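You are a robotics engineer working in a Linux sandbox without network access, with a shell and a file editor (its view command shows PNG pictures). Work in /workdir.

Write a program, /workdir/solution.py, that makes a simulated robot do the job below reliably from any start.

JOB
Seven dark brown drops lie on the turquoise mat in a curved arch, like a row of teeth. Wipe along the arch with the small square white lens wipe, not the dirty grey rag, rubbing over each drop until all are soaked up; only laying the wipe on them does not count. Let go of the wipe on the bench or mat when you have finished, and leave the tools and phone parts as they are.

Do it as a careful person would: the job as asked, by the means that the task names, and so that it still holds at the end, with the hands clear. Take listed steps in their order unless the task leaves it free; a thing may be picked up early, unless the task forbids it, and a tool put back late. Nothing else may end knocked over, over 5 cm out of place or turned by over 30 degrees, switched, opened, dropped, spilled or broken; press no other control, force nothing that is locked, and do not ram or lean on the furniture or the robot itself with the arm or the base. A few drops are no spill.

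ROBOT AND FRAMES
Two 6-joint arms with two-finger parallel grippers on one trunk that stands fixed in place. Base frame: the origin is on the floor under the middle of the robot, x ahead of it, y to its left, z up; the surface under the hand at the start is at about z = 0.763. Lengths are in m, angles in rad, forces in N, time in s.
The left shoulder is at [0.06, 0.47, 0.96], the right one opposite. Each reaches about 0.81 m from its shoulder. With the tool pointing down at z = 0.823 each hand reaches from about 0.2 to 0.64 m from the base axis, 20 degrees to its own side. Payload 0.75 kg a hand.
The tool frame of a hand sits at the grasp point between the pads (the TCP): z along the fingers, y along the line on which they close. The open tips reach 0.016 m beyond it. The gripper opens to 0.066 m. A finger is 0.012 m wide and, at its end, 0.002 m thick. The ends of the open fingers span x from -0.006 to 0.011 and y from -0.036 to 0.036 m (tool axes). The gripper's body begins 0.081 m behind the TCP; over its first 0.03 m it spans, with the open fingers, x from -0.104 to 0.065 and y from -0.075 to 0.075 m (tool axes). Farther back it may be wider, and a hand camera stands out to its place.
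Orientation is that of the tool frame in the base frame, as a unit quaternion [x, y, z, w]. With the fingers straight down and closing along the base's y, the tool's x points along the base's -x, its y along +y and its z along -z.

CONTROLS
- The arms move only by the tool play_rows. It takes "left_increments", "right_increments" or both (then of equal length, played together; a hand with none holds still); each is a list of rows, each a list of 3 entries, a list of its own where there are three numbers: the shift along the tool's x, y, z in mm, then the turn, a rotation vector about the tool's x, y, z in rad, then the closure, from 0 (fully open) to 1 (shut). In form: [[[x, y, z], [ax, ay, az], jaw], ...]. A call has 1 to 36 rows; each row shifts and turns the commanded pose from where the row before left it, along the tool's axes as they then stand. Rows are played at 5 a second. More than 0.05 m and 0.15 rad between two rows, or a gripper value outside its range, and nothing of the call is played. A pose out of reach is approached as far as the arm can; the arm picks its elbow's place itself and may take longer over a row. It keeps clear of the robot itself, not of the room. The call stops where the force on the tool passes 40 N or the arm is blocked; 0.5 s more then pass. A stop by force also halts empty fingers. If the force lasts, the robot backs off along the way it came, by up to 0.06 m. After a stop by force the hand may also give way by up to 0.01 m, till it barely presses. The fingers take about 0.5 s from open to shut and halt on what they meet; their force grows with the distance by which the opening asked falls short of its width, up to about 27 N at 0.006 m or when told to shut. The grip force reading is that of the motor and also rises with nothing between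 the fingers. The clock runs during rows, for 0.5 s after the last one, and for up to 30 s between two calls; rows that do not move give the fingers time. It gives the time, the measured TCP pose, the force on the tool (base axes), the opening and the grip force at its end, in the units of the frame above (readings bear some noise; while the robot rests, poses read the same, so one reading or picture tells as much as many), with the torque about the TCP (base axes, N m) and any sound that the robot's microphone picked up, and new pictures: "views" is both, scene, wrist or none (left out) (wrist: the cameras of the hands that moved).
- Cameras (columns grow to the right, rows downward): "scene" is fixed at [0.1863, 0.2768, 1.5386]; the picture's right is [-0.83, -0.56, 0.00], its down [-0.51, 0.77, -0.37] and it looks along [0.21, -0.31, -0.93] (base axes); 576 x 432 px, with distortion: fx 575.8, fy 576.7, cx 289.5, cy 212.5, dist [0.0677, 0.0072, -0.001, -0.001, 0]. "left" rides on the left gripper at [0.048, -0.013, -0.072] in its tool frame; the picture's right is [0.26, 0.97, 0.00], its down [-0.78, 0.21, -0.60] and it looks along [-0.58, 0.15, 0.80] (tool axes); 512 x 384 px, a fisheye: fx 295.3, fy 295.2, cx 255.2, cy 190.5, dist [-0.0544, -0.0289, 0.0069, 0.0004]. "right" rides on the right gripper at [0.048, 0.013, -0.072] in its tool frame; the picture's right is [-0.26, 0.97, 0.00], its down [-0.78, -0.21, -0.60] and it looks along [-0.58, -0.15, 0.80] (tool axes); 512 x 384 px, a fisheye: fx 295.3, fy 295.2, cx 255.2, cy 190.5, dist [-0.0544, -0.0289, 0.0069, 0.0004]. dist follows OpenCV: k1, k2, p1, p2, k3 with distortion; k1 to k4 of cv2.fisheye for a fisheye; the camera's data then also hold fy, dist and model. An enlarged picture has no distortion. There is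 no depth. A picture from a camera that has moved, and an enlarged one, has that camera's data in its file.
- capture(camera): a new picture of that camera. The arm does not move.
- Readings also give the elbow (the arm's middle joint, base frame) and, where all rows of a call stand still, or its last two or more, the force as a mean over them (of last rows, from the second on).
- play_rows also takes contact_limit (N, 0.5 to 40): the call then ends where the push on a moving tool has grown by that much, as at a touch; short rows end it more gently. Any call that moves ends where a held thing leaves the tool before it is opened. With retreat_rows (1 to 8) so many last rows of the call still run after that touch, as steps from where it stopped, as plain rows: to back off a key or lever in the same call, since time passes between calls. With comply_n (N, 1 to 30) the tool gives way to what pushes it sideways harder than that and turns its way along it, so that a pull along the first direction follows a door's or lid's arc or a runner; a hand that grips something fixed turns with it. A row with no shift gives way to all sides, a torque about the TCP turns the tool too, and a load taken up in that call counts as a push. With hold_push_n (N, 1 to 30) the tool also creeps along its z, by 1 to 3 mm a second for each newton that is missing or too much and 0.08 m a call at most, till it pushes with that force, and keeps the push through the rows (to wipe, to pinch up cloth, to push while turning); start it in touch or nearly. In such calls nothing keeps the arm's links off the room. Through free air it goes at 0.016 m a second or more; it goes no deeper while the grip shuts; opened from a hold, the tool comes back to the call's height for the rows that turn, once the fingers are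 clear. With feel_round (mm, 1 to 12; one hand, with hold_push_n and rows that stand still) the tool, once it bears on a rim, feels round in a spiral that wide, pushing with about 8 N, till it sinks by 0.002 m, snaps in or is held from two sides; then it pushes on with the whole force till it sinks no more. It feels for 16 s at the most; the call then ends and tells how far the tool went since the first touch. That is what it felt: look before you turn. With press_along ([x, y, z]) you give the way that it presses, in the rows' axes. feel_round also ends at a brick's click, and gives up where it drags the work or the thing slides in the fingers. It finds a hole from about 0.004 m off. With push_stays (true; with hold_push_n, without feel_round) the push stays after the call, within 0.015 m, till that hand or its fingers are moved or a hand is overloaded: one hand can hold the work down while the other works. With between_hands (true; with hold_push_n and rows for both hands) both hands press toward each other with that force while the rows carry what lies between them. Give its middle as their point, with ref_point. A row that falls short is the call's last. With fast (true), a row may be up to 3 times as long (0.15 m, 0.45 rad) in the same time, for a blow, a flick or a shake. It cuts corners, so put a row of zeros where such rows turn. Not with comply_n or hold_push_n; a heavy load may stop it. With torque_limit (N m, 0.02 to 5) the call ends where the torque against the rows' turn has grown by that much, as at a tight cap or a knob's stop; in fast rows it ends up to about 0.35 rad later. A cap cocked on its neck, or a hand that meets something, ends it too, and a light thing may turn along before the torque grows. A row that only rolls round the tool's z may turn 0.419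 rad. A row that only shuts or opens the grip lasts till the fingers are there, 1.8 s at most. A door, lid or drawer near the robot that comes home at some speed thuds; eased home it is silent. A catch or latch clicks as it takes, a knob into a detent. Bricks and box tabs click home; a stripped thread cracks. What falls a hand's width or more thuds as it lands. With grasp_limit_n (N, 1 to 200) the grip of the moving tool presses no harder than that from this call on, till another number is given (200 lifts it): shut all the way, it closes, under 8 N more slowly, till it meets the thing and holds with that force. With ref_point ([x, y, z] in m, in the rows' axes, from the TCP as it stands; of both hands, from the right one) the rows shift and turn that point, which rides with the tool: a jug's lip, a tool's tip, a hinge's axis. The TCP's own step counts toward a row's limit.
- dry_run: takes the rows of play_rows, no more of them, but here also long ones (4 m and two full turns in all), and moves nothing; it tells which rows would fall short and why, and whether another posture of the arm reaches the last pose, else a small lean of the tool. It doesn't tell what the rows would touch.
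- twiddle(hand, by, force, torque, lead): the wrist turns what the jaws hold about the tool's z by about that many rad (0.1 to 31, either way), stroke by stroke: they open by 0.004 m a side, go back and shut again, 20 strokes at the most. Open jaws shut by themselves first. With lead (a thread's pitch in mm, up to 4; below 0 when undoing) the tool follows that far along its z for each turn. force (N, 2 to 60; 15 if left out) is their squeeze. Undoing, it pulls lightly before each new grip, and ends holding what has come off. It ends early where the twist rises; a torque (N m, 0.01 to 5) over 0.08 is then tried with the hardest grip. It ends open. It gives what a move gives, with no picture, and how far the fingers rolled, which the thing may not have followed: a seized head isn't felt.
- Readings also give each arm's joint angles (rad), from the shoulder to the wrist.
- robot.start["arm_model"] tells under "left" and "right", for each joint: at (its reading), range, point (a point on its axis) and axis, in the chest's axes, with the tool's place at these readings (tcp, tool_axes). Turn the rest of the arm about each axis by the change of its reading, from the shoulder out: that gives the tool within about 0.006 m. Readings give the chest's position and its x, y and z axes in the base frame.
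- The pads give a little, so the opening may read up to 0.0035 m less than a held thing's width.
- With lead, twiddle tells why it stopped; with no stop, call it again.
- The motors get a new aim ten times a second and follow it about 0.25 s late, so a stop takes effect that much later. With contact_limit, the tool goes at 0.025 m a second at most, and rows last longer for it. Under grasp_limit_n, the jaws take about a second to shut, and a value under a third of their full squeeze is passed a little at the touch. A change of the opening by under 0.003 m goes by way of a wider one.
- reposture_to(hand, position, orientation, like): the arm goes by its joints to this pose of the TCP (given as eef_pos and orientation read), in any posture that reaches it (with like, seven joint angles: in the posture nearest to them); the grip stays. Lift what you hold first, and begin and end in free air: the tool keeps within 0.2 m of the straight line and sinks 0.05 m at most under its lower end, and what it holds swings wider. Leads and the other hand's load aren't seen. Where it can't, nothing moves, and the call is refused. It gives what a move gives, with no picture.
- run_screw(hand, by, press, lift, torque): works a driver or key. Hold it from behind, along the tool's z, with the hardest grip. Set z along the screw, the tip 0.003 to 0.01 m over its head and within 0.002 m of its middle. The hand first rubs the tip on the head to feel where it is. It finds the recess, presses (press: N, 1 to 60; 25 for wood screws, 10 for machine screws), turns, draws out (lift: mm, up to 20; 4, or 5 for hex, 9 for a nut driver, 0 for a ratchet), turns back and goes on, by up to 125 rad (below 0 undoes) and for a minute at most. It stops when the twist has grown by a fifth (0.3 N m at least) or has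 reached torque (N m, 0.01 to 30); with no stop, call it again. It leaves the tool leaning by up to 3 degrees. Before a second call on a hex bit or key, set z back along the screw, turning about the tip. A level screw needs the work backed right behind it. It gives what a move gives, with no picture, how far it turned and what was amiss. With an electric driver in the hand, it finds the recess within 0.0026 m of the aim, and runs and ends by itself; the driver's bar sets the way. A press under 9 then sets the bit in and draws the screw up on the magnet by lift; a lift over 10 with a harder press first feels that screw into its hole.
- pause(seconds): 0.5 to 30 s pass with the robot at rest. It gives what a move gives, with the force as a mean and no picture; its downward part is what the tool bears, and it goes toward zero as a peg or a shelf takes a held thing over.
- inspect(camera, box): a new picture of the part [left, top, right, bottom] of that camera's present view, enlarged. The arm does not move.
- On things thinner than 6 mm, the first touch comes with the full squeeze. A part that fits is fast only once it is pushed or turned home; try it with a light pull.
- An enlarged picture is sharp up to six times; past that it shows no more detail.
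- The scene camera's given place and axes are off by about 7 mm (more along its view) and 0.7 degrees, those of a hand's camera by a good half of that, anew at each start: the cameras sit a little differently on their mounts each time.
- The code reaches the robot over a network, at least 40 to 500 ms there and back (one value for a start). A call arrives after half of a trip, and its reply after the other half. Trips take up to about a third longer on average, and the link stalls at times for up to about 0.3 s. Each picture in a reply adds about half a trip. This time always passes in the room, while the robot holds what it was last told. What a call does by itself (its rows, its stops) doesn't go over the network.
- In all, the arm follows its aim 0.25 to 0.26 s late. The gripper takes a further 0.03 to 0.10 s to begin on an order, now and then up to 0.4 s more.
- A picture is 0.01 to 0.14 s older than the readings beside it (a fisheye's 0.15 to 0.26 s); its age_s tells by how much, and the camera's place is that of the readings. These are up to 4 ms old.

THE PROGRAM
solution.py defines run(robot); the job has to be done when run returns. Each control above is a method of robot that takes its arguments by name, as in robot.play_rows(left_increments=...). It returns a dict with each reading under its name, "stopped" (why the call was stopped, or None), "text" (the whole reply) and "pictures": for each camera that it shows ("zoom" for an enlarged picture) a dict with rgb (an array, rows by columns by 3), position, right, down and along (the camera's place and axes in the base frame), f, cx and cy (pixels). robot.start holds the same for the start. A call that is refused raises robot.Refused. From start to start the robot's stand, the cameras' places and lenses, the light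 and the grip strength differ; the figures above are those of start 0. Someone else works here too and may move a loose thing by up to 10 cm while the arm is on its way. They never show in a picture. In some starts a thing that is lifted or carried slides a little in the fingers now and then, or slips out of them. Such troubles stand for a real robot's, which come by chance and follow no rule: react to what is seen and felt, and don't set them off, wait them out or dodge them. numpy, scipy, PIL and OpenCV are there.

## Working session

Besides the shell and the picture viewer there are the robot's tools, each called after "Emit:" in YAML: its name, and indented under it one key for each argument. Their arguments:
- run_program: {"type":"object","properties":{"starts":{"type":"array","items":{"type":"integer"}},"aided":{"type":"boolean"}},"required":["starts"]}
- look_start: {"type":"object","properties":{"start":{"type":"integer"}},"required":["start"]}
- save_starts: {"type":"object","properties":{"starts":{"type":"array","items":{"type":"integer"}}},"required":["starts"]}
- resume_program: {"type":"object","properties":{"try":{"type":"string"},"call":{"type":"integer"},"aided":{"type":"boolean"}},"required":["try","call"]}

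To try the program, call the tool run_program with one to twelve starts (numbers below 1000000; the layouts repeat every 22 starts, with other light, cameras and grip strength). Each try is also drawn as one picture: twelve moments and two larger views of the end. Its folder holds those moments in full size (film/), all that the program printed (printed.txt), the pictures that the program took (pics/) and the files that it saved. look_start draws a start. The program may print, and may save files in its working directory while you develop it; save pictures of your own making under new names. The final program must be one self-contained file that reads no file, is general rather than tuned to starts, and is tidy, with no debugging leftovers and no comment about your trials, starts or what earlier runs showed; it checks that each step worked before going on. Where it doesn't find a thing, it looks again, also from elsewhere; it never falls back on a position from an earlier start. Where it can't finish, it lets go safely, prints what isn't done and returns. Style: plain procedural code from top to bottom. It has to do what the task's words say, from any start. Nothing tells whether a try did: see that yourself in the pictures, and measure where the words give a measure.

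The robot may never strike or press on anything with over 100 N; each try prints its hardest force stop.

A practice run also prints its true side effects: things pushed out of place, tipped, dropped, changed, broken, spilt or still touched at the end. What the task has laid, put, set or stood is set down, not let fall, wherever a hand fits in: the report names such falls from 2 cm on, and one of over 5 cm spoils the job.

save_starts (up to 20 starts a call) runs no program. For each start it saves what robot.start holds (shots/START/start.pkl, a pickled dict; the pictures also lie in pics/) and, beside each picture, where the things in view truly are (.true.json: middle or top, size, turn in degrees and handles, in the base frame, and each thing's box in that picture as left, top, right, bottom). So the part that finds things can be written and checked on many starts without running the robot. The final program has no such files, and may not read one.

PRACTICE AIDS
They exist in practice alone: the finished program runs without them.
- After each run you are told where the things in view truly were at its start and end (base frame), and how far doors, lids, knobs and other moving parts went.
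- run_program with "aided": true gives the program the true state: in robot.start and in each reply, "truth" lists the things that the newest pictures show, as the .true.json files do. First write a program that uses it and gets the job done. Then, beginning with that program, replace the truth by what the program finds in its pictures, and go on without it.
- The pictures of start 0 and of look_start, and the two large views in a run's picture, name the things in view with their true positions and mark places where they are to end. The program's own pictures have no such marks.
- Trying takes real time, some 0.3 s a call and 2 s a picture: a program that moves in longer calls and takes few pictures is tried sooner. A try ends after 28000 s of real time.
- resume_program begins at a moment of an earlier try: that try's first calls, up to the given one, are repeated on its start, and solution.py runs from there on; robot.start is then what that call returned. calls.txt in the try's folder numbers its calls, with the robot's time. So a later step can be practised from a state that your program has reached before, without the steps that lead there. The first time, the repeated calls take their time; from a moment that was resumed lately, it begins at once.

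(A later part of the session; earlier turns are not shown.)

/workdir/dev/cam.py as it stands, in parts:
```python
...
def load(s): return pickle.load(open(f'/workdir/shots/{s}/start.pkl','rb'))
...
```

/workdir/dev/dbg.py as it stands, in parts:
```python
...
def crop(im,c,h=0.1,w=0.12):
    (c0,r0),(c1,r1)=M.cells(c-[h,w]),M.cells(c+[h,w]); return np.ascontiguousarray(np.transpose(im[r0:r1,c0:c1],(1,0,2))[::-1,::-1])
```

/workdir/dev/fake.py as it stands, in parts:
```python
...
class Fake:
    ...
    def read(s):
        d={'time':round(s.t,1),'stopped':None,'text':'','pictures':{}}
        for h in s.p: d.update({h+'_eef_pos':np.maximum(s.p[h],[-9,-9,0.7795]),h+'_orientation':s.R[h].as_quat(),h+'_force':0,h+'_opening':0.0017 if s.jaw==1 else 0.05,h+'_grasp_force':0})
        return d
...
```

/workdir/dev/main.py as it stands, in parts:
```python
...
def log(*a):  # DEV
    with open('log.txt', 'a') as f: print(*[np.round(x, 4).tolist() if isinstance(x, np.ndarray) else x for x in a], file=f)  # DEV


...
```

View /tmp/o.png

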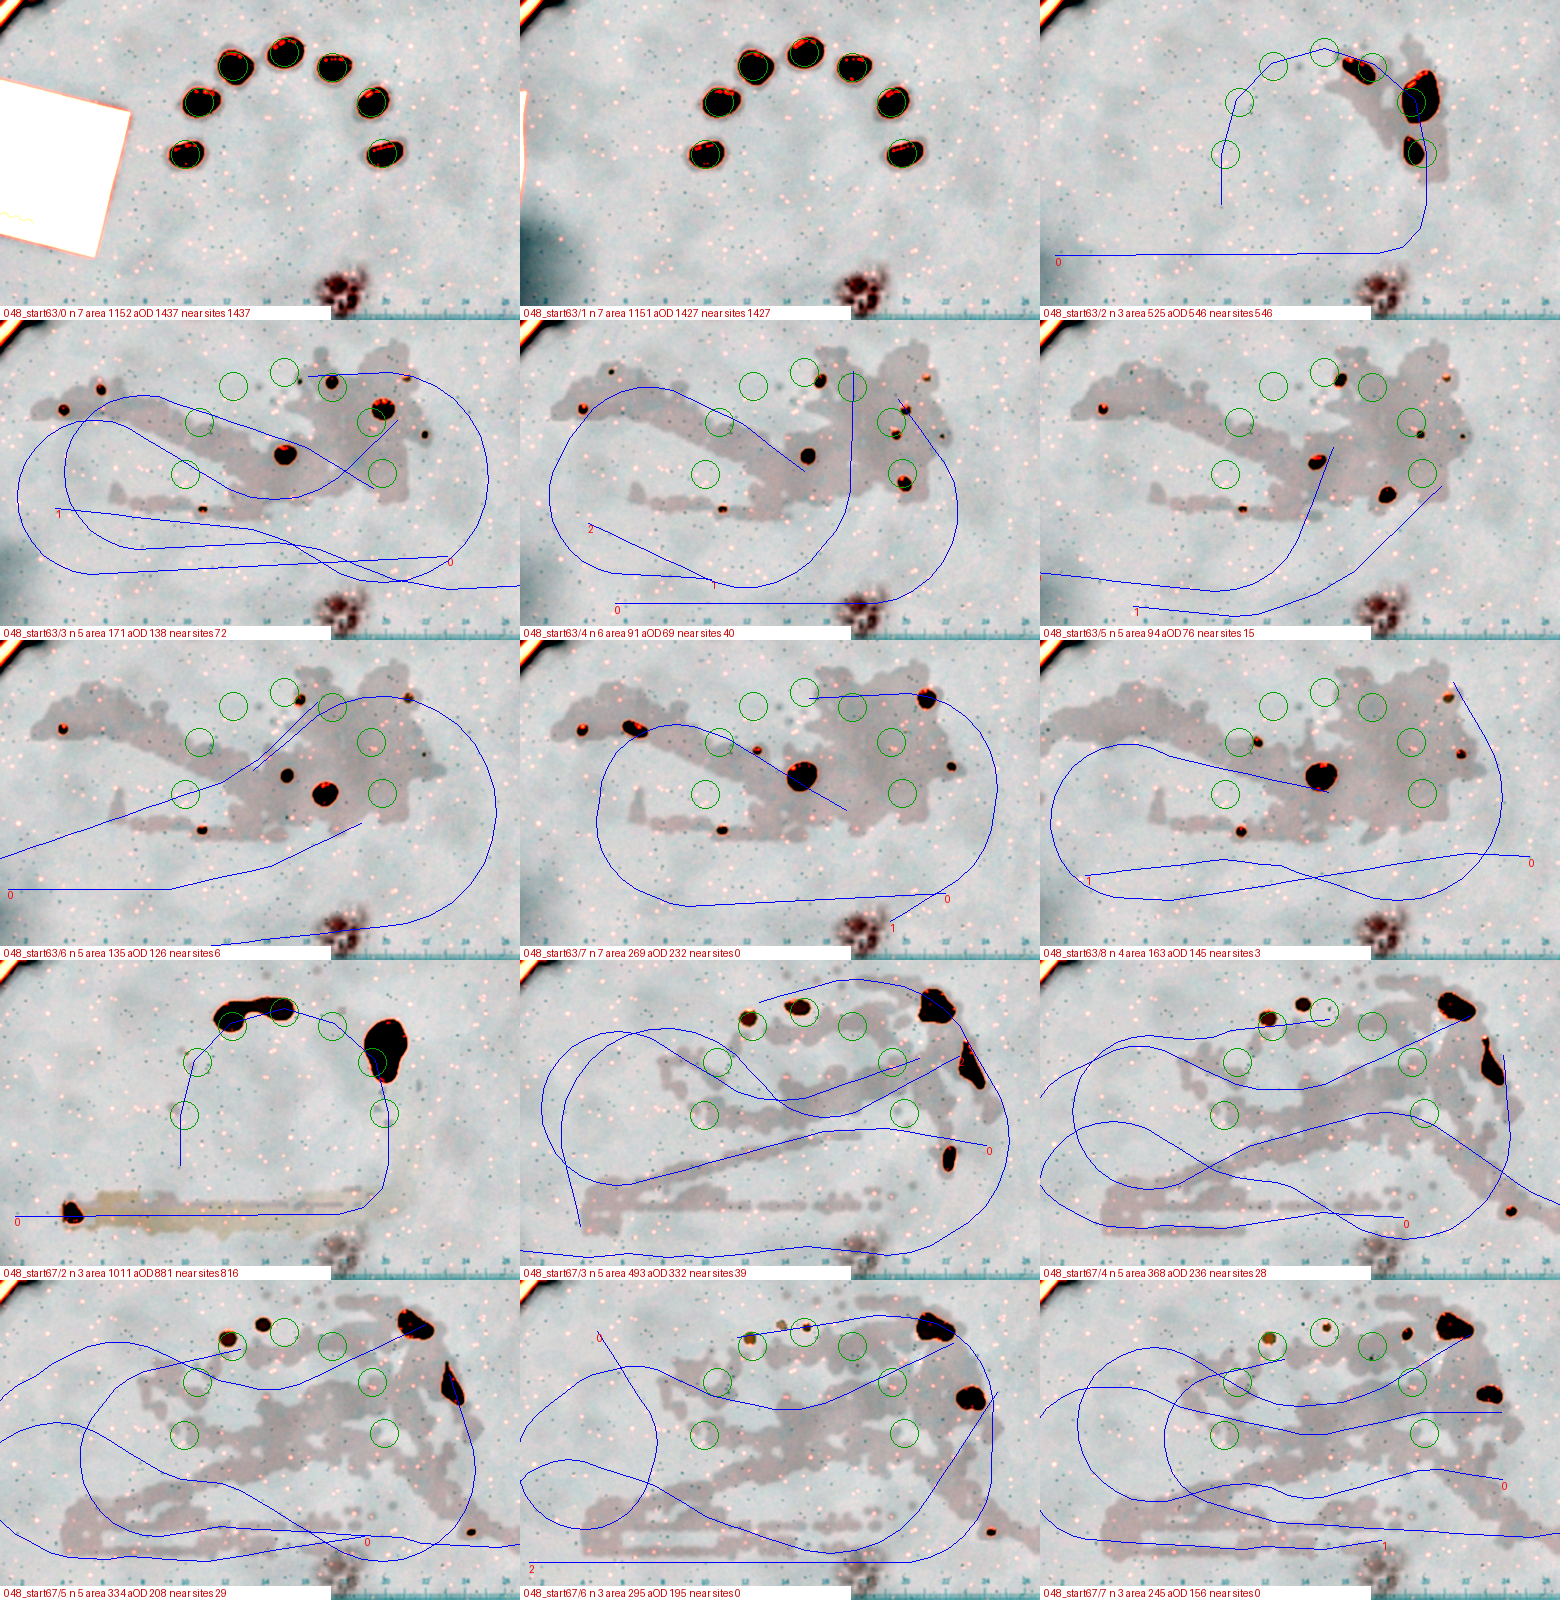

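```bash
cd /workdir/dev; python3 ov.py 048_start65:2:8 048_start64:2:5 048_start66:2:5 048_start68:2:5 | grep -v '^ '; grep -E "^(PINCH)" ../runs/048_start*/log.txt | cut -d/ -f3- | cut -c1-140; python3 tot.py $(ls ../runs | grep ^048_)
```

```text
048_start65/2 n 3 area 430 aOD 405 near sites 76
048_start65/3 n 4 area 122 aOD 73 near sites 33
048_start65/4 n 5 area 115 aOD 67 near sites 30
048_start65/5 n 4 area 199 aOD 120 near sites 55
048_start65/6 n 5 area 163 aOD 101 near sites 34
048_start65/7 n 6 area 154 aOD 93 near sites 38
048_start64/2 n 2 area 170 aOD 166 near sites 110
048_start64/3 n 3 area 46 aOD 30 near sites 23
048_start64/4 n 1 area 8 aOD 6 near sites 0
048_start66/2 n 4 area 149 aOD 130 near sites 108
048_start66/3 n 1 area 67 aOD 71 near sites 0
048_start66/4 n 3 area 31 aOD 26 near sites 0
048_start68/2 n 6 area 355 aOD 351 near sites 13
048_start68/3 n 4 area 230 aOD 208 near sites 0
048_start68/4 n 5 area 169 aOD 110 near sites 29
048_start62/log.txt:PINCH 0 True 0.0016 21.8
048_start63/log.txt:PINCH 0 True 0.0015 11.6
048_start64/log.txt:PINCH 0 False 0.0001 0.1
048_start64/log.txt:PINCH -0.05 True 0.0018 33.3
048_start65/log.txt:PINCH 0 True 0.0014 33.6
048_start66/log.txt:PINCH 0 False 0.0 25.5
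048_start66/log.txt:PINCH -0.05 False 0.0002 19.4
048_start66/log.txt:PINCH 0.05 True 0.0016 32.6
048_start67/log.txt:PINCH 0 True 0.0008 33.4
048_start67/log.txt:PINCH -0.05 True 0.0019 32.9
048_start68/log.txt:PINCH 0 False 0.0 7.8
048_start68/log.txt:PINCH -0.05 True 0.0021 4.6
048_start69/log.txt:PINCH 0 False 0.0001 25.8
048_start69/log.txt:PINCH -0.05 True 0.0016 33.1
048_start62 drop OD [0.59 1.12 1.84] (droplet aOD g | film area/10, film aOD b-r)
   1302|  44,  5  381| 865,119   44|1532,182   38|1587,191   22|1632,195   19|1757,217   28|1858,233   36|1876,232
   film OD last [0.051 0.062 0.064]
048_start63 drop OD [0.6  1.11 1.79] (droplet aOD g | film area/10, film aOD b-r)
   1308|  46,  6  527| 222, 29  169| 800,121  103| 882,131  101| 907,131  153| 937,141  268| 934,141  167|1002,159
   film OD last [0.047 0.061 0.063]
048_start64 drop OD [0.63 1.16 1.86] (droplet aOD g | film area/10, film aOD b-r)
   1429|  45,  5  173| 734,118   53|1377,211   11|1480,229    9|1496,230    0|1510,230
   film OD last [0.048 0.062 0.064]
048_start65 drop OD [0.62 1.13 1.87] (droplet aOD g | film area/10, film aOD b-r)
   1346|  45,  5  376| 807, 91   81|1487,144   81|1548,147  140|1567,155  112|1638,161  109|1654,165  135|1651,177
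   film OD last [0.054 0.064 0.065]
048_start66 drop OD [0.64 1.16 1.94] (droplet aOD g | film area/10, film aOD b-r)
   1429|  43,  1  145| 871, 45   75|1186, 58   39|1388, 81   48|1524, 91   15|1758,113    2|1863,122
   film OD last [0.056 0.062 0.062]
048_start67 drop OD [0.58 1.09 1.77] (droplet aOD g | film area/10, film aOD b-r)
   1364|  46,  4  731| 366,122  348| 841,113  247|1099,160  232|1175,173  216|1221,183  182|1281,193
   film OD last [0.042 0.056 0.058]
048_start68 drop OD [0.62 1.14 1.87] (droplet aOD g | film area/10, film aOD b-r)
   1361|  44,  3  312| 803,151  190|1208,223  150|1905,320   46|2184,373   21|2242,374   10|2294,361    2|2308,366
   film OD last [0.044 0.061 0.06 ]
048_start69 drop OD [0.59 1.09 1.78] (droplet aOD g | film area/10, film aOD b-r)
   1384|  42,  2  231| 691,132   15|1444,334   50|1820,432   28|1923,448    6|1996,486    0|2104,501
   film OD last [0.036 0.059 0.06 ]
```

View /tmp/o.png

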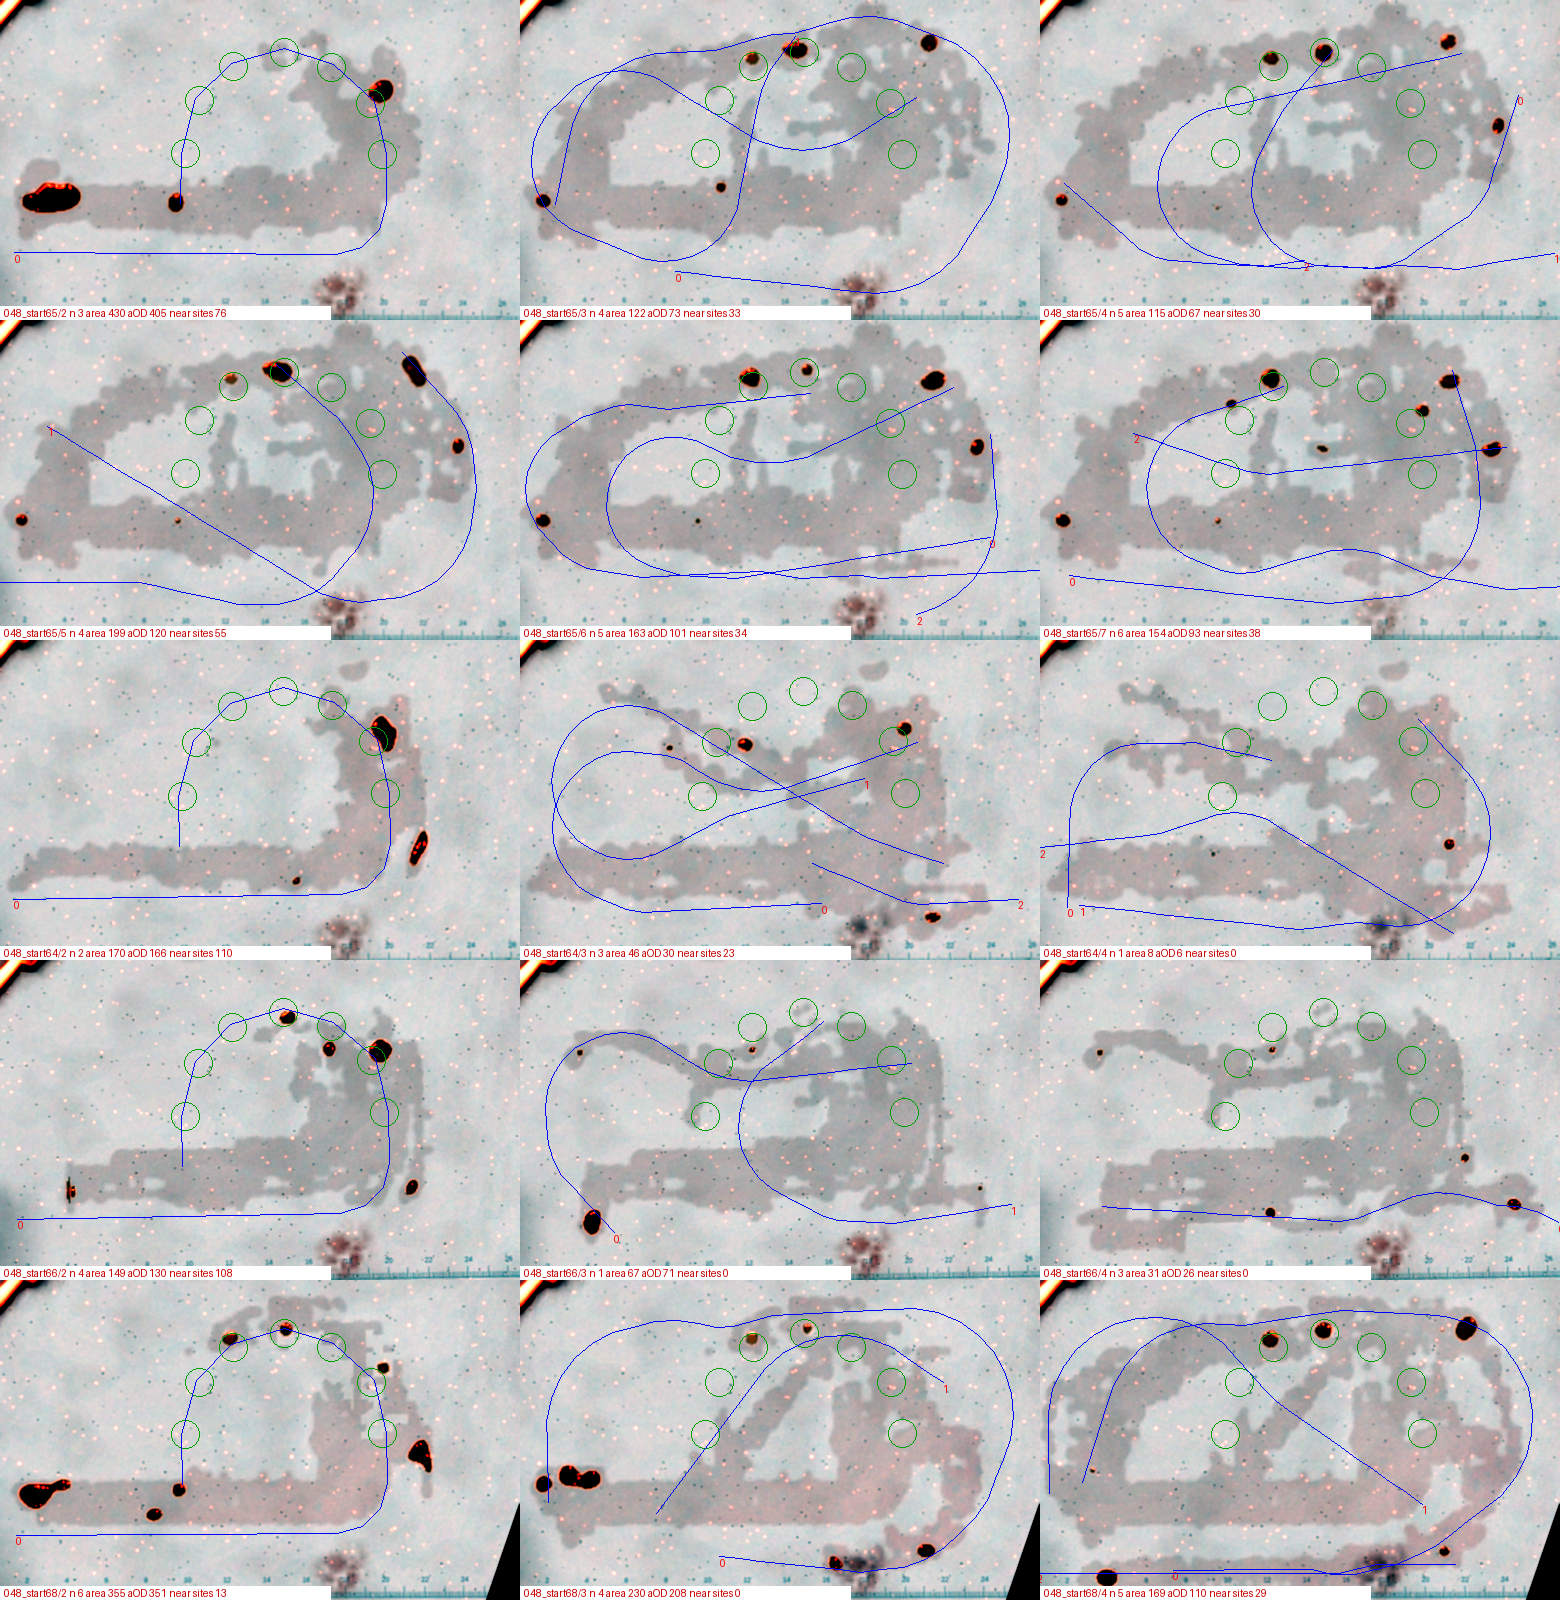

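```bash
cd /workdir/dev; cat hp.py; cat > /tmp/hp2.py <<'E'
import glob,sys
from PIL import Image,ImageDraw
rows=[]
for r in sys.argv[1:]:
    fs=sorted(glob.glob('/workdir/runs/%s/pics/*left.png'%r),key=lambda f:int(f.split('/')[-1].split('_')[0]))
    L=open('/workdir/runs/%s/log.txt'%r).read().splitlines()
    n=sum(l.startswith('HANDPIC') for l in L); m=sum(l.startswith('lying') for l in L)
    fs=fs[-(n+m):-m]
    idx=[0,1,2,4,6,8,10,12]
    rows.append((r,[(i,fs[i]) for i in idx if i<len(fs)]))
W,H=240,200
O=Image.new('RGB',(W*8,H*len(rows)))
for j,(r,fs) in enumerate(rows):
    for k,(i,f) in enumerate(fs):
        I=Image.open(f).convert('RGB').crop((110,90,410,340)).resize((W,H)); ImageDraw.Draw(I).text((3,3),'%s %d'%(r[-2:],i),fill=(255,0,0)); O.paste(I,(W*k,H*j))
O.save('/tmp/h.png')
E
python3 /tmp/hp2.py 048_start62 048_start63 048_start65 048_start67 048_start64 048_start66 048_start68 048_start69
```

```text
"""hand pictures after each stroke: hp.py RUN"""
import sys,glob,numpy as np
from PIL import Image,ImageDraw
d='/workdir/runs/'+sys.argv[1]; sys.argv[1:]=[sys.argv[1]]
sys.path.insert(0,'/workdir/dev'); import eff
L=open(d+'/log.txt').read().splitlines()
fs=sorted(glob.glob(d+'/pics/*left.png'),key=lambda f:int(f.split('/')[-1].split('_')[0]))[1:]
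ev=[l for l in L if l.startswith(('HANDPIC','seen','wipe ','lying'))]
fs=[f for f,e in zip(fs,ev) if e.startswith('HANDPIC')]
T=[]
for k,f in enumerate(fs,1):
    I=Image.open(f).convert('RGB').crop((205,30,365,190)).resize((200,200),Image.LANCZOS); p=[p for p in eff.rows if p.get('k')==k]
    if p: p=p[0]; ImageDraw.Draw(I).text((2,2),'%d %s z%.3f\n%d>%d h%d'%(k,p['style'],p['z'],p['area'],p['after'],p['head']),fill=(255,255,0))
    T.append(I)
n=7; O=Image.new('RGB',(200*n,200*((len(T)+n-1)//n)))
for k,t in enumerate(T): O.paste(t,(200*(k%n),200*(k//n)))
O.save('/tmp/h.png')
```

View /tmp/h.png

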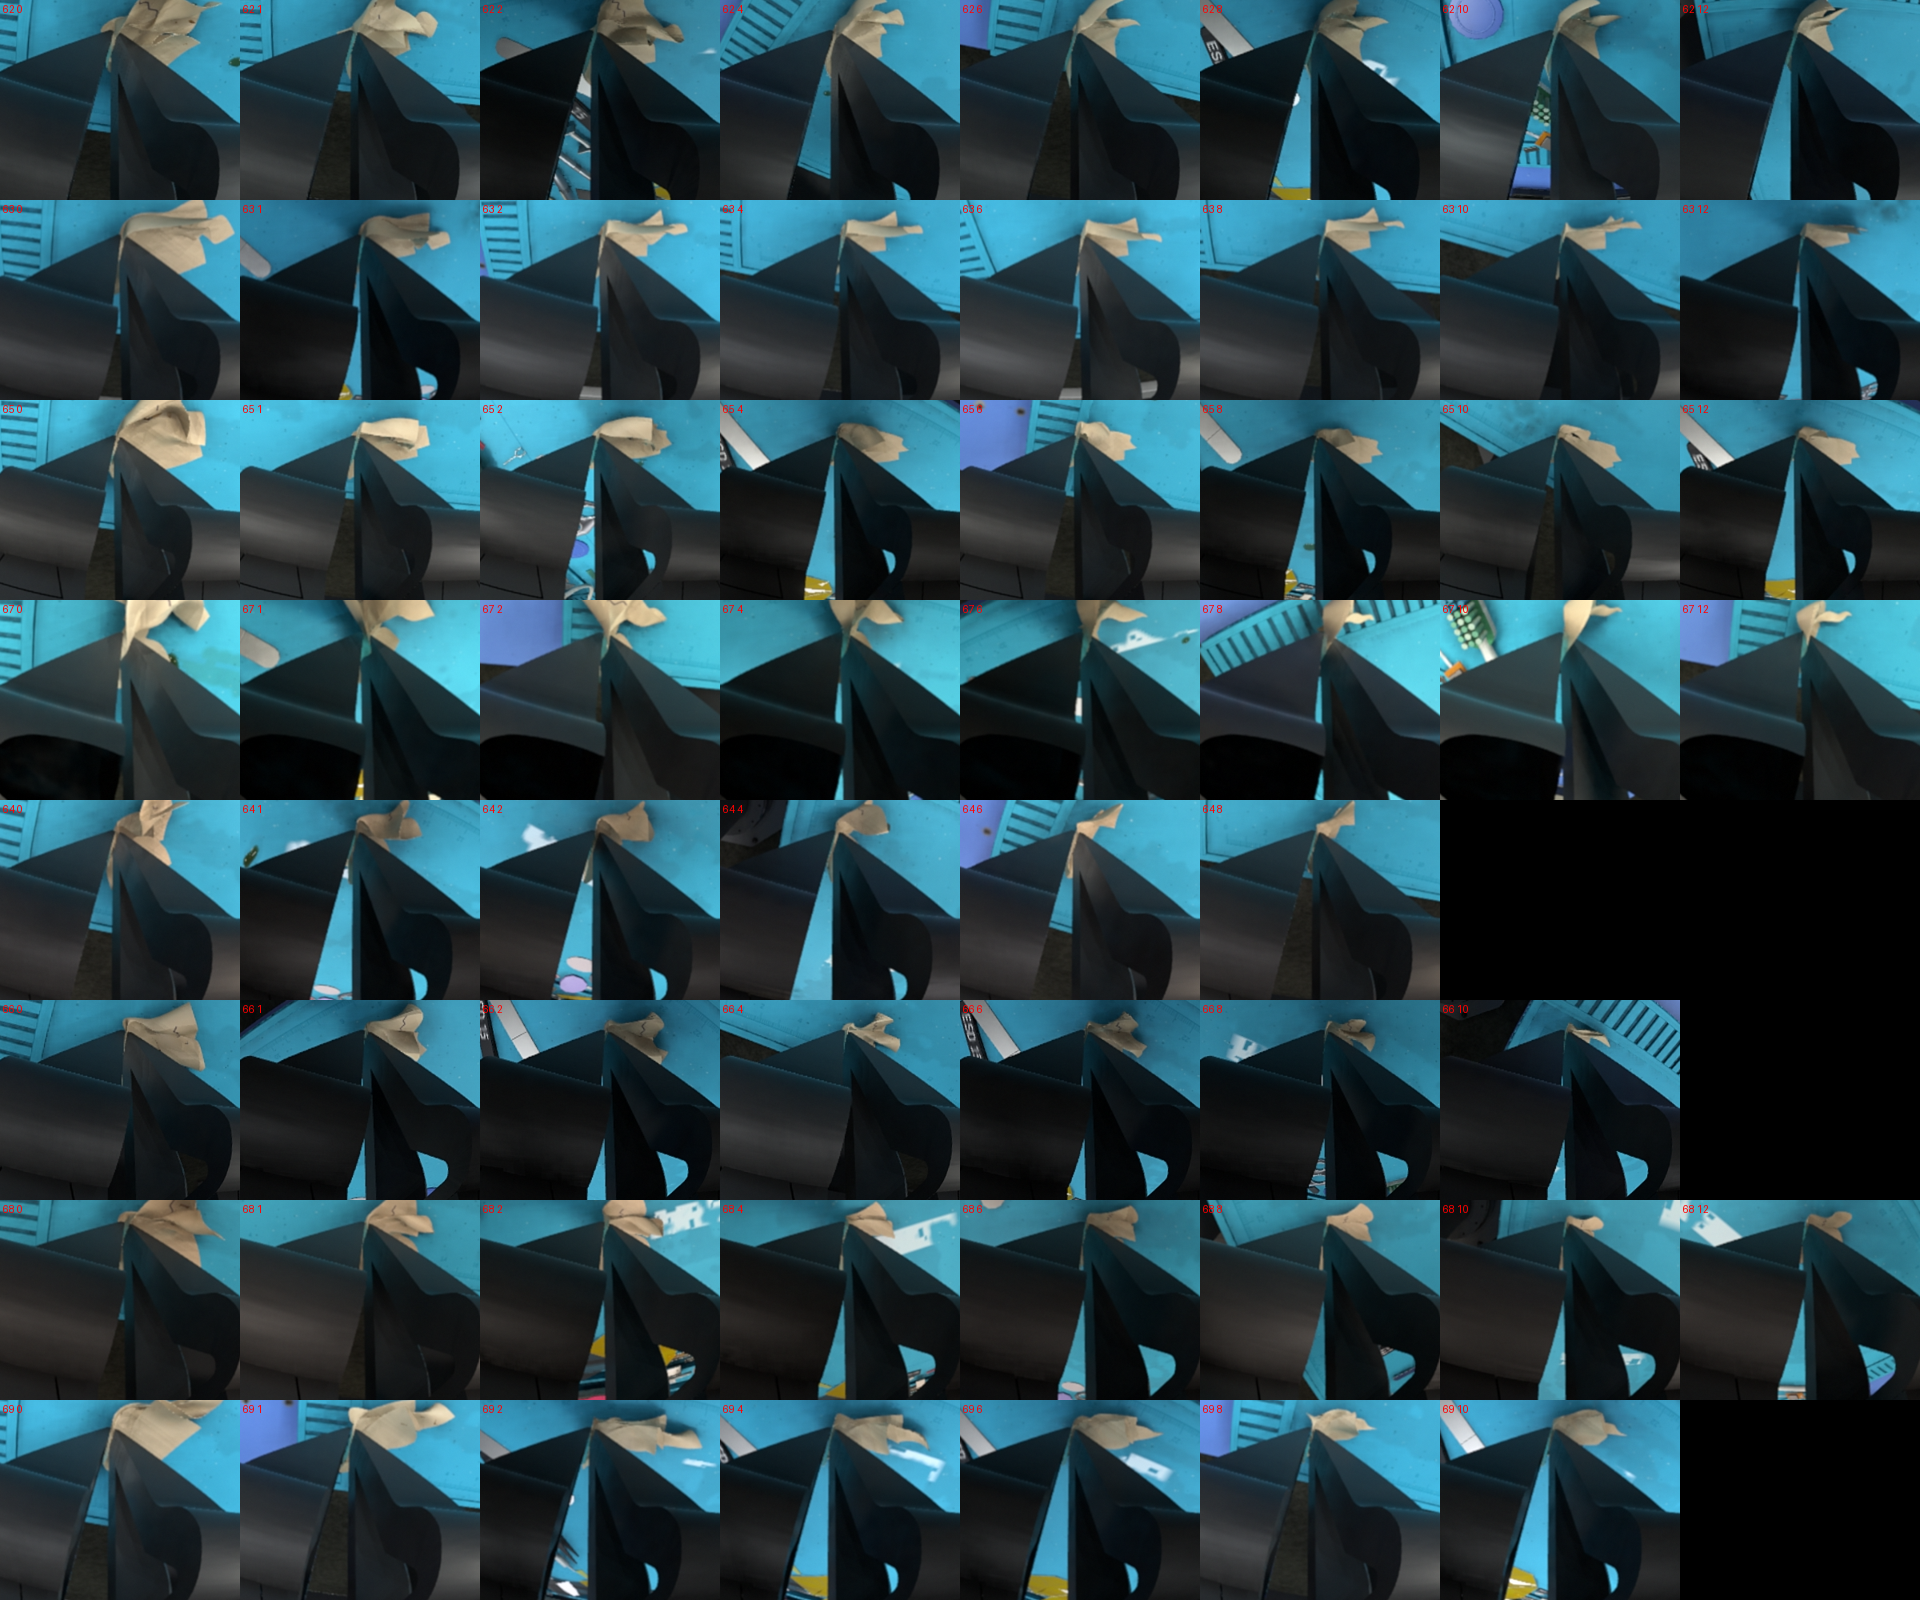

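```bash
cd /workdir/dev; cat > /tmp/z.py <<'E'
import re,sys,glob,ast,numpy as np
for d in sorted(glob.glob('/workdir/runs/048_*')):
    L=open(d+'/log.txt').read().splitlines()
    G=[];cur=None
    for l in L:
        if l.startswith('GLIDE'): cur=[];G.append(cur)
        elif l.startswith('HANDPIC'): cur=None
        elif cur is not None and l.startswith('    '):
            m=re.search(r't ([\d.]+) (\[.*?\]) (\[.*?\]) (\[.*?\]) F (\[.*?\]) open ([\d.]+)',l)
            cur.append((ast.literal_eval(m.group(2)),ast.literal_eval(m.group(5)),float(m.group(6)),float(m.group(1))))
    print(d[-2:])
    for k,g in enumerate(G[:11]):
        z=[round((p[0][2]-0.779)*1000) for p in g if p[0][2]<0.81]
        print('   ',k,' '.join('%2d'%x for x in z),'| open',g[-1][2],'t',g[-1][3]-g[0][3] if g else 0)
E
python3 /tmp/z.py | cut -c1-110
```

```text
62
    0  1  1  1  2  2  1  1  1  1  1  1  1 | open 0.0016 t 62.6
    1  9 12 10 11 10 10 11  4  9 11 14 14 14 14 13 | open 0.0016 t 62.400000000000006
    2  9 10 11  9 10 10 11  9 | open 0.0016 t 33.19999999999999
    3  1  7 11 13 13 14 | open 0.0016 t 26.900000000000006
    4  2  2  5 10 12 14 14 | open 0.0016 t 29.30000000000001
    5 17  6 14 11 10 10 | open 0.0016 t 26.30000000000001
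    6  3 10 13 12 14 12 | open 0.0016 t 26.399999999999977
    7  2  9 11 13 13 | open 0.0016 t 22.200000000000045
    8 19  9 13 12 11 10 10 | open 0.0016 t 30.80000000000001
    9 10 11 10 10  3  7 11 | open 0.0016 t 30.100000000000023
    10 10 13 11 10 | open 0.0016 t 19.80000000000001
63
    0  0  1  0  1  1  1  0  0  1  0  1  0 | open 0.0018 t 60.7
    1  1  1  4 11 10 12 14 15 12 10 10 10  9  9 | open 0.0016 t 57.000000000000014
    2  7  6  7  5 10 13 14 14 14 14 14 | open 0.0016 t 45.79999999999998
    3 17 11  5 10 12 13 14 13 10  9 10 10  9  9 | open 0.0019 t 54.5
    4 15 11  3  7 12 14 14 15 | open 0.0018 t 34.89999999999998
    5 18 13  6 12 12 15 12 11 10 | open 0.0018 t 36.89999999999998
    6  1  1  3  9 13 14 13 11 | open 0.0017 t 31.5
    7  1  1  6 12 15 14 14 | open 0.0019 t 28.700000000000045
    8  1  1  5 10 13 14 14 | open 0.0019 t 27.700000000000045
    9  1  1  7 12 14 14 14 | open 0.0017 t 28.099999999999966
    10  9  9 10 10  6  4  8 12 15 16 15 | open 0.0019 t 45.200000000000045
64
    0  1  1  2  2  2  1  1  1  1  1  1  1 | open 0.0018 t 60.5
    1  1  1  5 10 11 13 13 14 11 11 10 10 | open 0.0018 t 44.8
    2  7  5  5  8  9 11 16 15 14 10 11 11 10 | open 0.0018 t 50.400000000000006
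    3  7  9  9 11 | open 0.0018 t 17.5
    4 19 18  8 11 12 14 12 | open 0.0018 t 26.0
    5 15 11  2  5 10 14 14 14 13 14 | open 0.0018 t 38.80000000000001
    6 18 15  6 11 11 13 14 13 | open 0.0018 t 30.69999999999999
    7  2  2  5 10 13 13 14 | open 0.0018 t 28.0
    8 11 10  9 12 12 | open 0.0018 t 19.5
    9  2  3  3  7 18 | open 0.0659 t 15.199999999999989
65
    0  3  3  2  3  3  2  3  2  2  2  2  2 | open 0.0016 t 62.7
    1  9 11 10 10 10 10 11  7  5  9 11 15 14 15 13 | open 0.0016 t 63.2
    2  3  3  5  9  8 13 14 14 14  9  9 10 11 10 | open 0.0016 t 59.0
    3  3  3  5 10 13 12 10 11 11 10 | open 0.0016 t 40.10000000000002
    4  3  4  7 12 13 13 12 10 10 11 11  9 | open 0.0016 t 50.30000000000001
    5 16 14  7  9 10 | open 0.0016 t 22.600000000000023
    6 13 12 12  4  7 13 13 13 13 14 | open 0.0016 t 41.39999999999998
    7 13 12  8  5  7 12 15 12 11 10 10 | open 0.0016 t 45.799999999999955
    8  4  4  8 12 12 14 13 10 10 10 11  9 | open 0.0016 t 51.400000000000034
    9  3  3  4  9 13 13 13 10  9 12  9 11 10 10 | open 0.0016 t 57.0
    10  4  6 12  5  6 | open 0.0016 t 21.700000000000045
66
    0  0 -1 -1  0  0  0 -1 -1 -1 -1  0  0 | open 0.0016 t 62.10000000000001
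    1 -2  3  8 11 11 14 13 12 14 | open 0.0016 t 37.80000000000001
    2 -1 -1  5 10 14 11 11 10 | open 0.0016 t 32.400000000000006
    3  9 11 10 10 10 10  9 | open 0.0016 t 30.99999999999997
    4 -1  3  8 12 14 14 | open 0.0016 t 26.899999999999977
    5  8  4  8 12 12 13 13 | open 0.0016 t 29.600000000000023
    6  9 10 10 10 10  9 | open 0.0016 t 26.69999999999999
    7 -1  3  6 11 11 13 14 14 14 | open 0.0016 t 37.19999999999999
    8 14 13 13 10 10 10 | open 0.0016 t 23.899999999999977
    9 -1  5 10 12 13 13 13 13 | open 0.0016 t 34.19999999999999
    10 19 15 11 13 13 13 | open 0.0016 t 23.80000000000001
67
    0  2  2  2  2  2  2  2  2  2  2  2  1 | open 0.0019 t 60.7
    1  2  2  5 11 12 14 14 13  8  9  9 10  9 10 | open 0.0019 t 55.10000000000001
    2  9  9 11 11  2  5  9 13 14 15 15 14 14 14 | open 0.0019 t 53.900000000000006
    3 11 10 12 12 11 11 10 10 10 10 | open 0.0019 t 45.99999999999997
    4  2  2  4 10 13 13 14 13 13  8 10  9  9 11 | open 0.0019 t 55.19999999999999
    5 10 14 13  3  6 12 13 14 13 14 13 | open 0.0019 t 43.299999999999955
    6  8  7  9 11 13 14 10  9 11 10 10  9 10 10 | open 0.0019 t 53.89999999999998
    7  2  2  4 10 12 13 14 14 13 13  6  8  9 11 10 | open 0.0018 t 57.00000000000006
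    8 16 15 17  3  6 11 13 13 12 13 13 13 | open 0.0017 t 44.80000000000007
    9  9  8 10 14 13  9  9 11 11 10  9 10 | open 0.0014 t 44.700000000000045
    10  3  3  5 11 12 13 13 14 13  7  9 11 11 | open 0.0016 t 51.5
68
    0  2  2  2  2  2  1  2  1  1  1  1  1 | open 0.0019 t 59.99999999999999
    1 11 11 11 11 11 11  9 11  3  5 11 13 14 15 13 | open 0.0017 t 59.500000000000014
    2  9 12 11 10 11 11 | open 0.0018 t 26.200000000000017
    3  9 12 11 10 11 11 10  4  5 10 14 13 14 14 14 | open 0.0021 t 59.19999999999999
    4  9 12 11 10 12  3 12 12 10 | open 0.0021 t 36.39999999999998
    5  2  2  8 12 13 13 13 12 | open 0.0019 t 29.80000000000001
    6  2  2  3  9 11 13 13 13 12 10 11 10 10 | open 0.0021 t 49.299999999999955
    7  8  7 11 11 11 10 10 11 10 11 | open 0.0021 t 37.19999999999999
    8  8 10 10  3  6 10 | open 0.0019 t 26.19999999999999
    9 18  9  3  5 11 14 13 14 13 13 14 | open 0.002 t 42.700000000000045
    10  2  7 11 13 13 | open 0.002 t 21.800000000000068
69
    0  4  2  2  4  4  3  1  1  1  1  2  1 | open 0.0016 t 59.800000000000004
    1  8 11 12 10 11  5  3  8 14 14 14 12 13 | open 0.0017 t 53.500000000000014
    2  9 11 11 11  3 14 11 | open 0.0017 t 28.69999999999999
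    3 12 11 13 11 11 10  2  5 11 11 13 13 11 | open 0.0017 t 51.49999999999997
    4  2  2  4  8 13 13 14 12 11 11 11 11 10 | open 0.0017 t 50.5
    5 10 11 11 11 11 10 | open 0.0017 t 23.599999999999966
    6  9 10 10 10 | open 0.0017 t 18.0
    7 17 13  2  5 11 11 13 14 17 11 | open 0.0017 t 38.10000000000002
    8  2  3  5 11 13 13 14 12 | open 0.0017 t 31.900000000000034
    9  3  3  2  7 12 | open 0.0018 t 20.19999999999999
    10  9 11 12 11 10 10 10 11 | open 0.0018 t 30.899999999999977
```

```bash
cd /workdir/dev; cat > /tmp/z2.py <<'E'
import re,sys,glob,ast,numpy as np
SH=np.array([0.06,0.47]); D=[]
for d in sorted(glob.glob('/workdir/runs/048_*')):
    L=open(d+'/log.txt').read().splitlines()
    G=[];cur=None
    for l in L:
        if l.startswith('GLIDE'): cur=[];G.append(cur)
        elif l.startswith('HANDPIC'): cur=None
        elif cur is not None and l.startswith('    '):
            m=re.search(r't ([\d.]+) (\[.*?\]) (\[.*?\]) (\[.*?\]) F (\[.*?\]) open ([\d.]+)',l)
            cur.append([np.array(ast.literal_eval(m.group(i))) for i in (2,3,4,5)]+[l])
    n=sum(l.startswith('HANDPIC') for l in L)
    for k,g in enumerate(G[1:n],1):
        j0=[i for i,p in enumerate(g) if p[0][2]<0.81][0]
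        for j in range(j0,len(g)):
            p=g[j][0]; r=np.linalg.norm(p[:2]-SH); o=(p[:2]-SH)/r; h=g[j][2][2]-np.pi/2; w=np.array([np.cos(h),np.sin(h)])
            D.append((int(d[-2:]),k,j-j0,r,w@o,w@[-o[1],o[0]],(p[2]-0.779)*1e3,g[j][1][2],g[j][3][2]))
        if d.endswith('63') and k in(1,4,6):
            print(k); [print(x[4][:150]) for x in g]
D=np.array(D); np.save('/tmp/D.npy',D)
import matplotlib; matplotlib.use('Agg'); import matplotlib.pyplot as P
f,A=P.subplots(1,3,figsize=(18,6))
for a,m,t in zip(A,(D[:,2]==0,D[:,2]==1,D[:,2]>1),('landing','first part','later')):
    s=a.scatter(np.degrees(np.arctan2(D[m,5],D[m,4]))%360,D[m,7],c=D[m,3],cmap='jet',vmin=0.35,vmax=0.6); c=m&(D[:,6]<3.5); a.plot(np.degrees(np.arctan2(D[c,5],D[c,4]))%360,D[c,7],'kx'); a.set_title(t); a.grid(); a.set_ylim(-15,25)
P.colorbar(s); P.tight_layout(); P.savefig('/tmp/z.png',dpi=90)
E
python3 /tmp/z2.py
```

```text
1
    19  t 109.8 [0.4489, 0.0282, 0.8352] [-5.0, -3.0, -1.0] [-0.08, -0.07, -2.37] F [-17.3, 20.3, -0.1] open 0.0018   
    4  t 111.3 [0.4222, 0.0574, 0.7803] [-6.0, -4.0, 10.0] [-0.08, -0.07, -2.37] F [16.9, -17.1, -3.3] open 0.0015   
    4  t 112.8 [0.4196, 0.058, 0.7805] [-6.0, -6.0, 14.0] [-0.08, -0.07, -2.37] F [11.0, -12.1, -6.8] open 0.0015   
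    36  t 120.7 [0.3876, 0.0829, 0.7835] [-1.0, -5.0, 16.0] [-0.0, -0.0, -2.5] F [14.0, -17.4, -6.3] open 0.0016   
    31  t 127.6 [0.3805, 0.1222, 0.7899] [-1.0, -3.0, 12.0] [-0.0, -0.0, -3.23] F [12.8, -16.0, -5.7] open 0.0016   
    16  t 131.5 [0.3969, 0.1563, 0.7891] [-0.0, -3.0, 11.0] [-0.0, -0.0, -3.5] F [9.7, -11.0, -5.4] open 0.0016   
    16  t 135.4 [0.4154, 0.1919, 0.791] [-0.0, -3.0, 11.0] [-0.0, -0.0, -3.5] F [13.3, -12.1, -7.2] open 0.0016   
    16  t 139.3 [0.4103, 0.229, 0.7934] [-1.0, -2.0, 9.0] [-0.0, -0.0, -2.51] F [11.1, -8.6, -7.2] open 0.0016   
    18  t 143.6 [0.3695, 0.2346, 0.7938] [-3.0, -4.0, 6.0] [-0.0, -0.0, -1.47] F [10.6, -7.6, -7.6] open 0.0016   
    18  t 147.9 [0.3492, 0.2038, 0.7913] [-4.0, -4.0, -5.0] [-0.0, -0.0, -0.44] F [-8.6, 9.6, 2.6] open 0.0016   
    16  t 151.8 [0.3481, 0.1637, 0.7886] [-5.0, -4.0, -4.0] [-0.0, -0.0, 0.05] F [-9.3, 11.6, 3.5] open 0.0016   
    16  t 155.7 [0.3492, 0.1243, 0.7892] [-5.0, -4.0, -3.0] [-0.0, -0.0, 0.05] F [-9.0, 11.9, 2.7] open 0.0016   
    15  t 159.4 [0.3521, 0.0867, 0.7887] [-6.0, -4.0, -2.0] [-0.0, -0.0, 0.05] F [-9.5, 13.9, 1.8] open 0.0016   
    15  t 163.1 [0.3546, 0.0496, 0.7881] [-7.0, -5.0, -1.0] [-0.0, -0.0, 0.05] F [-10.8, 17.5, 2.0] open 0.0016   
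    15  t 166.8 [0.3552, 0.014, 0.7882] [-7.0, -7.0, -0.0] [-0.02, -0.01, 0.05] F [-10.3, 17.1, 3.3] open 0.0016   
4
    9  t 285.6 [0.4622, 0.0844, 0.8357] [-4.0, -6.0, -2.0] [-0.08, -0.07, -0.94] F [-15.5, 14.8, 0.6] open 0.002   
    5  t 287.3 [0.432, 0.0582, 0.7945] [-6.0, -3.0, -6.0] [-0.08, -0.07, -0.94] F [3.7, -4.5, 5.2] open 0.002   
    36  t 295.2 [0.3997, 0.0399, 0.7902] [-6.0, -5.0, 6.0] [-0.08, -0.06, -1.05] F [4.9, -5.6, 0.5] open 0.002   
    28  t 301.5 [0.3607, 0.039, 0.7817] [-5.0, -7.0, 17.0] [-0.03, -0.02, -1.81] F [11.8, -14.8, -6.4] open 0.002   
    16  t 305.5 [0.3366, 0.064, 0.7864] [-2.0, -6.0, 15.0] [-0.0, -0.0, -2.62] F [11.3, -17.4, -6.8] open 0.002   
    16  t 309.4 [0.3355, 0.1034, 0.7914] [-2.0, -5.0, 13.0] [-0.0, -0.0, -3.13] F [10.3, -14.9, -6.6] open 0.0018   
    15  t 313.1 [0.3353, 0.1406, 0.7935] [-3.0, -4.0, 10.0] [-0.0, -0.0, -3.14] F [10.6, -12.6, -6.2] open 0.0018   
    15  t 316.8 [0.335, 0.1788, 0.7931] [-3.0, -5.0, 8.0] [-0.0, -0.0, -3.14] F [10.1, -12.4, -6.3] open 0.0018   
    15  t 320.5 [0.3346, 0.213, 0.794] [-3.0, -3.0, 5.0] [-0.0, -0.0, -3.14] F [10.5, -10.6, -6.3] open 0.0018   
6
    12  t 366.1 [0.4804, 0.0819, 0.8357] [-4.0, -3.0, -2.0] [-0.06, -0.06, -1.6] F [-18.8, 16.7, 0.2] open 0.0017   
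    4  t 367.5 [0.445, 0.0877, 0.7802] [-9.0, -8.0, 10.0] [-0.06, -0.06, -1.6] F [18.3, -15.8, -2.5] open 0.0017   
    3  t 368.8 [0.4425, 0.0861, 0.7803] [-7.0, -8.0, 13.0] [-0.06, -0.06, -1.6] F [6.8, -5.0, -6.0] open 0.0017   
    36  t 376.7 [0.4043, 0.0813, 0.7824] [-5.0, -8.0, 17.0] [-0.0, -0.0, -1.6] F [16.6, -17.5, -6.7] open 0.0017   
    28  t 383.0 [0.3687, 0.0872, 0.7883] [-7.0, -8.0, 14.0] [-0.0, -0.0, -2.04] F [13.4, -16.1, -5.6] open 0.0017   
    16  t 386.9 [0.3478, 0.1184, 0.7917] [-4.0, -6.0, 11.0] [-0.0, -0.0, -2.66] F [10.8, -14.5, -7.9] open 0.0017   
    15  t 390.6 [0.3473, 0.1534, 0.7928] [-5.0, -4.0, 9.0] [-0.0, -0.0, -3.4] F [10.7, -13.0, -5.8] open 0.0017   
    14  t 394.1 [0.3602, 0.1869, 0.7921] [-3.0, -5.0, 8.0] [-0.0, -0.0, -3.5] F [10.4, -12.2, -5.2] open 0.0017   
    14  t 397.6 [0.3766, 0.2171, 0.79] [-4.0, -4.0, 8.0] [-0.0, -0.0, -3.5] F [11.9, -9.8, -6.6] open 0.0017   Traceback (most recent call last):
  File "/tmp/z2.py", line 21, in <module>
    import matplotlib; matplotlib.use('Agg'); import matplotlib.pyplot as P
    ^^^^^^^^^^^^^^^^^
ModuleNotFoundError: No module named 'matplotlib'
```

View /tmp/z.png

```text
The path /tmp/z.png does not exist. Please provide a valid path.
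```

```bash
cd /workdir/dev; cat > /tmp/z3.py <<'E'
import numpy as np
D=np.load('/tmp/D.npy'); ang=np.degrees(np.arctan2(D[:,5],D[:,4]))%360
for t,m in (('landing',D[:,2]==0),('later',(D[:,2]>1))):
    print(t)
    for r0,r1 in((0.3,0.42),(0.42,0.48),(0.48,0.53),(0.53,0.62)):
        s=''
        for a in range(0,360,20):
            q=m&(D[:,3]>=r0)&(D[:,3]<r1)&(ang>=a)&(ang<a+20)
            s+='%3d%s%-2d '%(np.median(D[q,7]),'*' if (D[q,6]<3.5).mean()>0.5 else '/',q.sum()) if q.any() else '   .   '
        print(' r%.2f'%r0,s)
print('      ',''.join('%4d   '%(a+10) for a in range(0,360,20)))
E
python3 /tmp/z3.py; python3 - <<'E'
import pickle,glob,numpy as np
f=glob.glob('/workdir/shots/*/start.pkl')[0]; s=pickle.load(open(f,'rb'))
print(s['arm_model']['left'])
E
```

```text
landing
 r0.30  -4/5   -4/3   -5/1     .      .      .      .      .      .      .      .      .      .    -7/1     .    -3/2   -2/1     .   
 r0.42  -2/1     .      .      .      .      .    -8/1    2/4    9*1     .      .      .      .    -7/1   -1/1     .    -3/4   -3/2  
 r0.48    .      .      .      .      .    -7/4    0/4    9*9    9*7   10*3   10*2   -2/1   -5/3   -5/3     .    -3/1   -4/2   -4/1  
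 r0.53    .      .      .      .      .      .     9*6    9*6   10*8    9*2     .     8/2   -7/3   -5/4     .    -2/3     .      .   
later
 r0.30  -4/1   -3/1   -4/3     .      .     9/18   7/77   8/21   7/11   6/11   6/14   7/16   6/9   -1/9   -3/11  -3/16  -2/13  -2/2  
 r0.42  -3/2   -3/2     .      .      .    11/30  11/39  12/59  11/24  14/8   13/3    9/2     .     3/4   -3/4   -3/13  -2/36  -3/8  
 r0.48  -4/1   -2/2     .      .      .    15/12  15/11  15/11  15/17  15/13  16/12  16/11  15/4    5/4   -2/10  -2/15  -2/38  -2/6  
 r0.53   0/2    0/2     .      .      .      .      .      .    17*1   17/1   19/5   18/9   17/10   8/15  -2/16  -1/15  -1/37  -1/5  
         10     30     50     70     90    110    130    150    170    190    210    230    250    270    290    310    330    350   
{'at': [0.57072, -0.09093, 0.0, 1.87588, -0.00087, 1.36502, 0.56776], 'range': [[-3.05433, 3.05433], [-1.81514, 1.22173], [0.0, 0.0], [0.03491, 3.10669], [-3.05433, 3.05433], [-1.8326, 2.19911], [-3.05433, 3.05433]], 'point': [[0.06, 0.47, -0.0481], [0.06, 0.47, 0.0], [0.06, 0.47, 0.0], [0.087, 0.4527, 0.3042], [0.2514, 0.3471, 0.2617], [0.3337, 0.2943, 0.2404], [0.333, 0.2948, 0.1357]], 'axis': [[0.0, 0.0, -1.0], [0.5403, 0.8415, 0.0], [0.0, 0.0, 0.0], [0.5403, 0.8415, 0.0], [-0.8223, 0.5279, 0.2125], [0.5404, 0.8414, 0.0009], [0.0065, -0.0053, 1.0]], 'slides': [False, False, False, False, False, False, False], 'tcp': [0.3324, 0.2953, 0.0407], 'tool_axes': [[-1.0, 0.0024, 0.0057], [0.0024, 1.0, 0.0053], [-0.0057, 0.0053, -1.0]]}
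```

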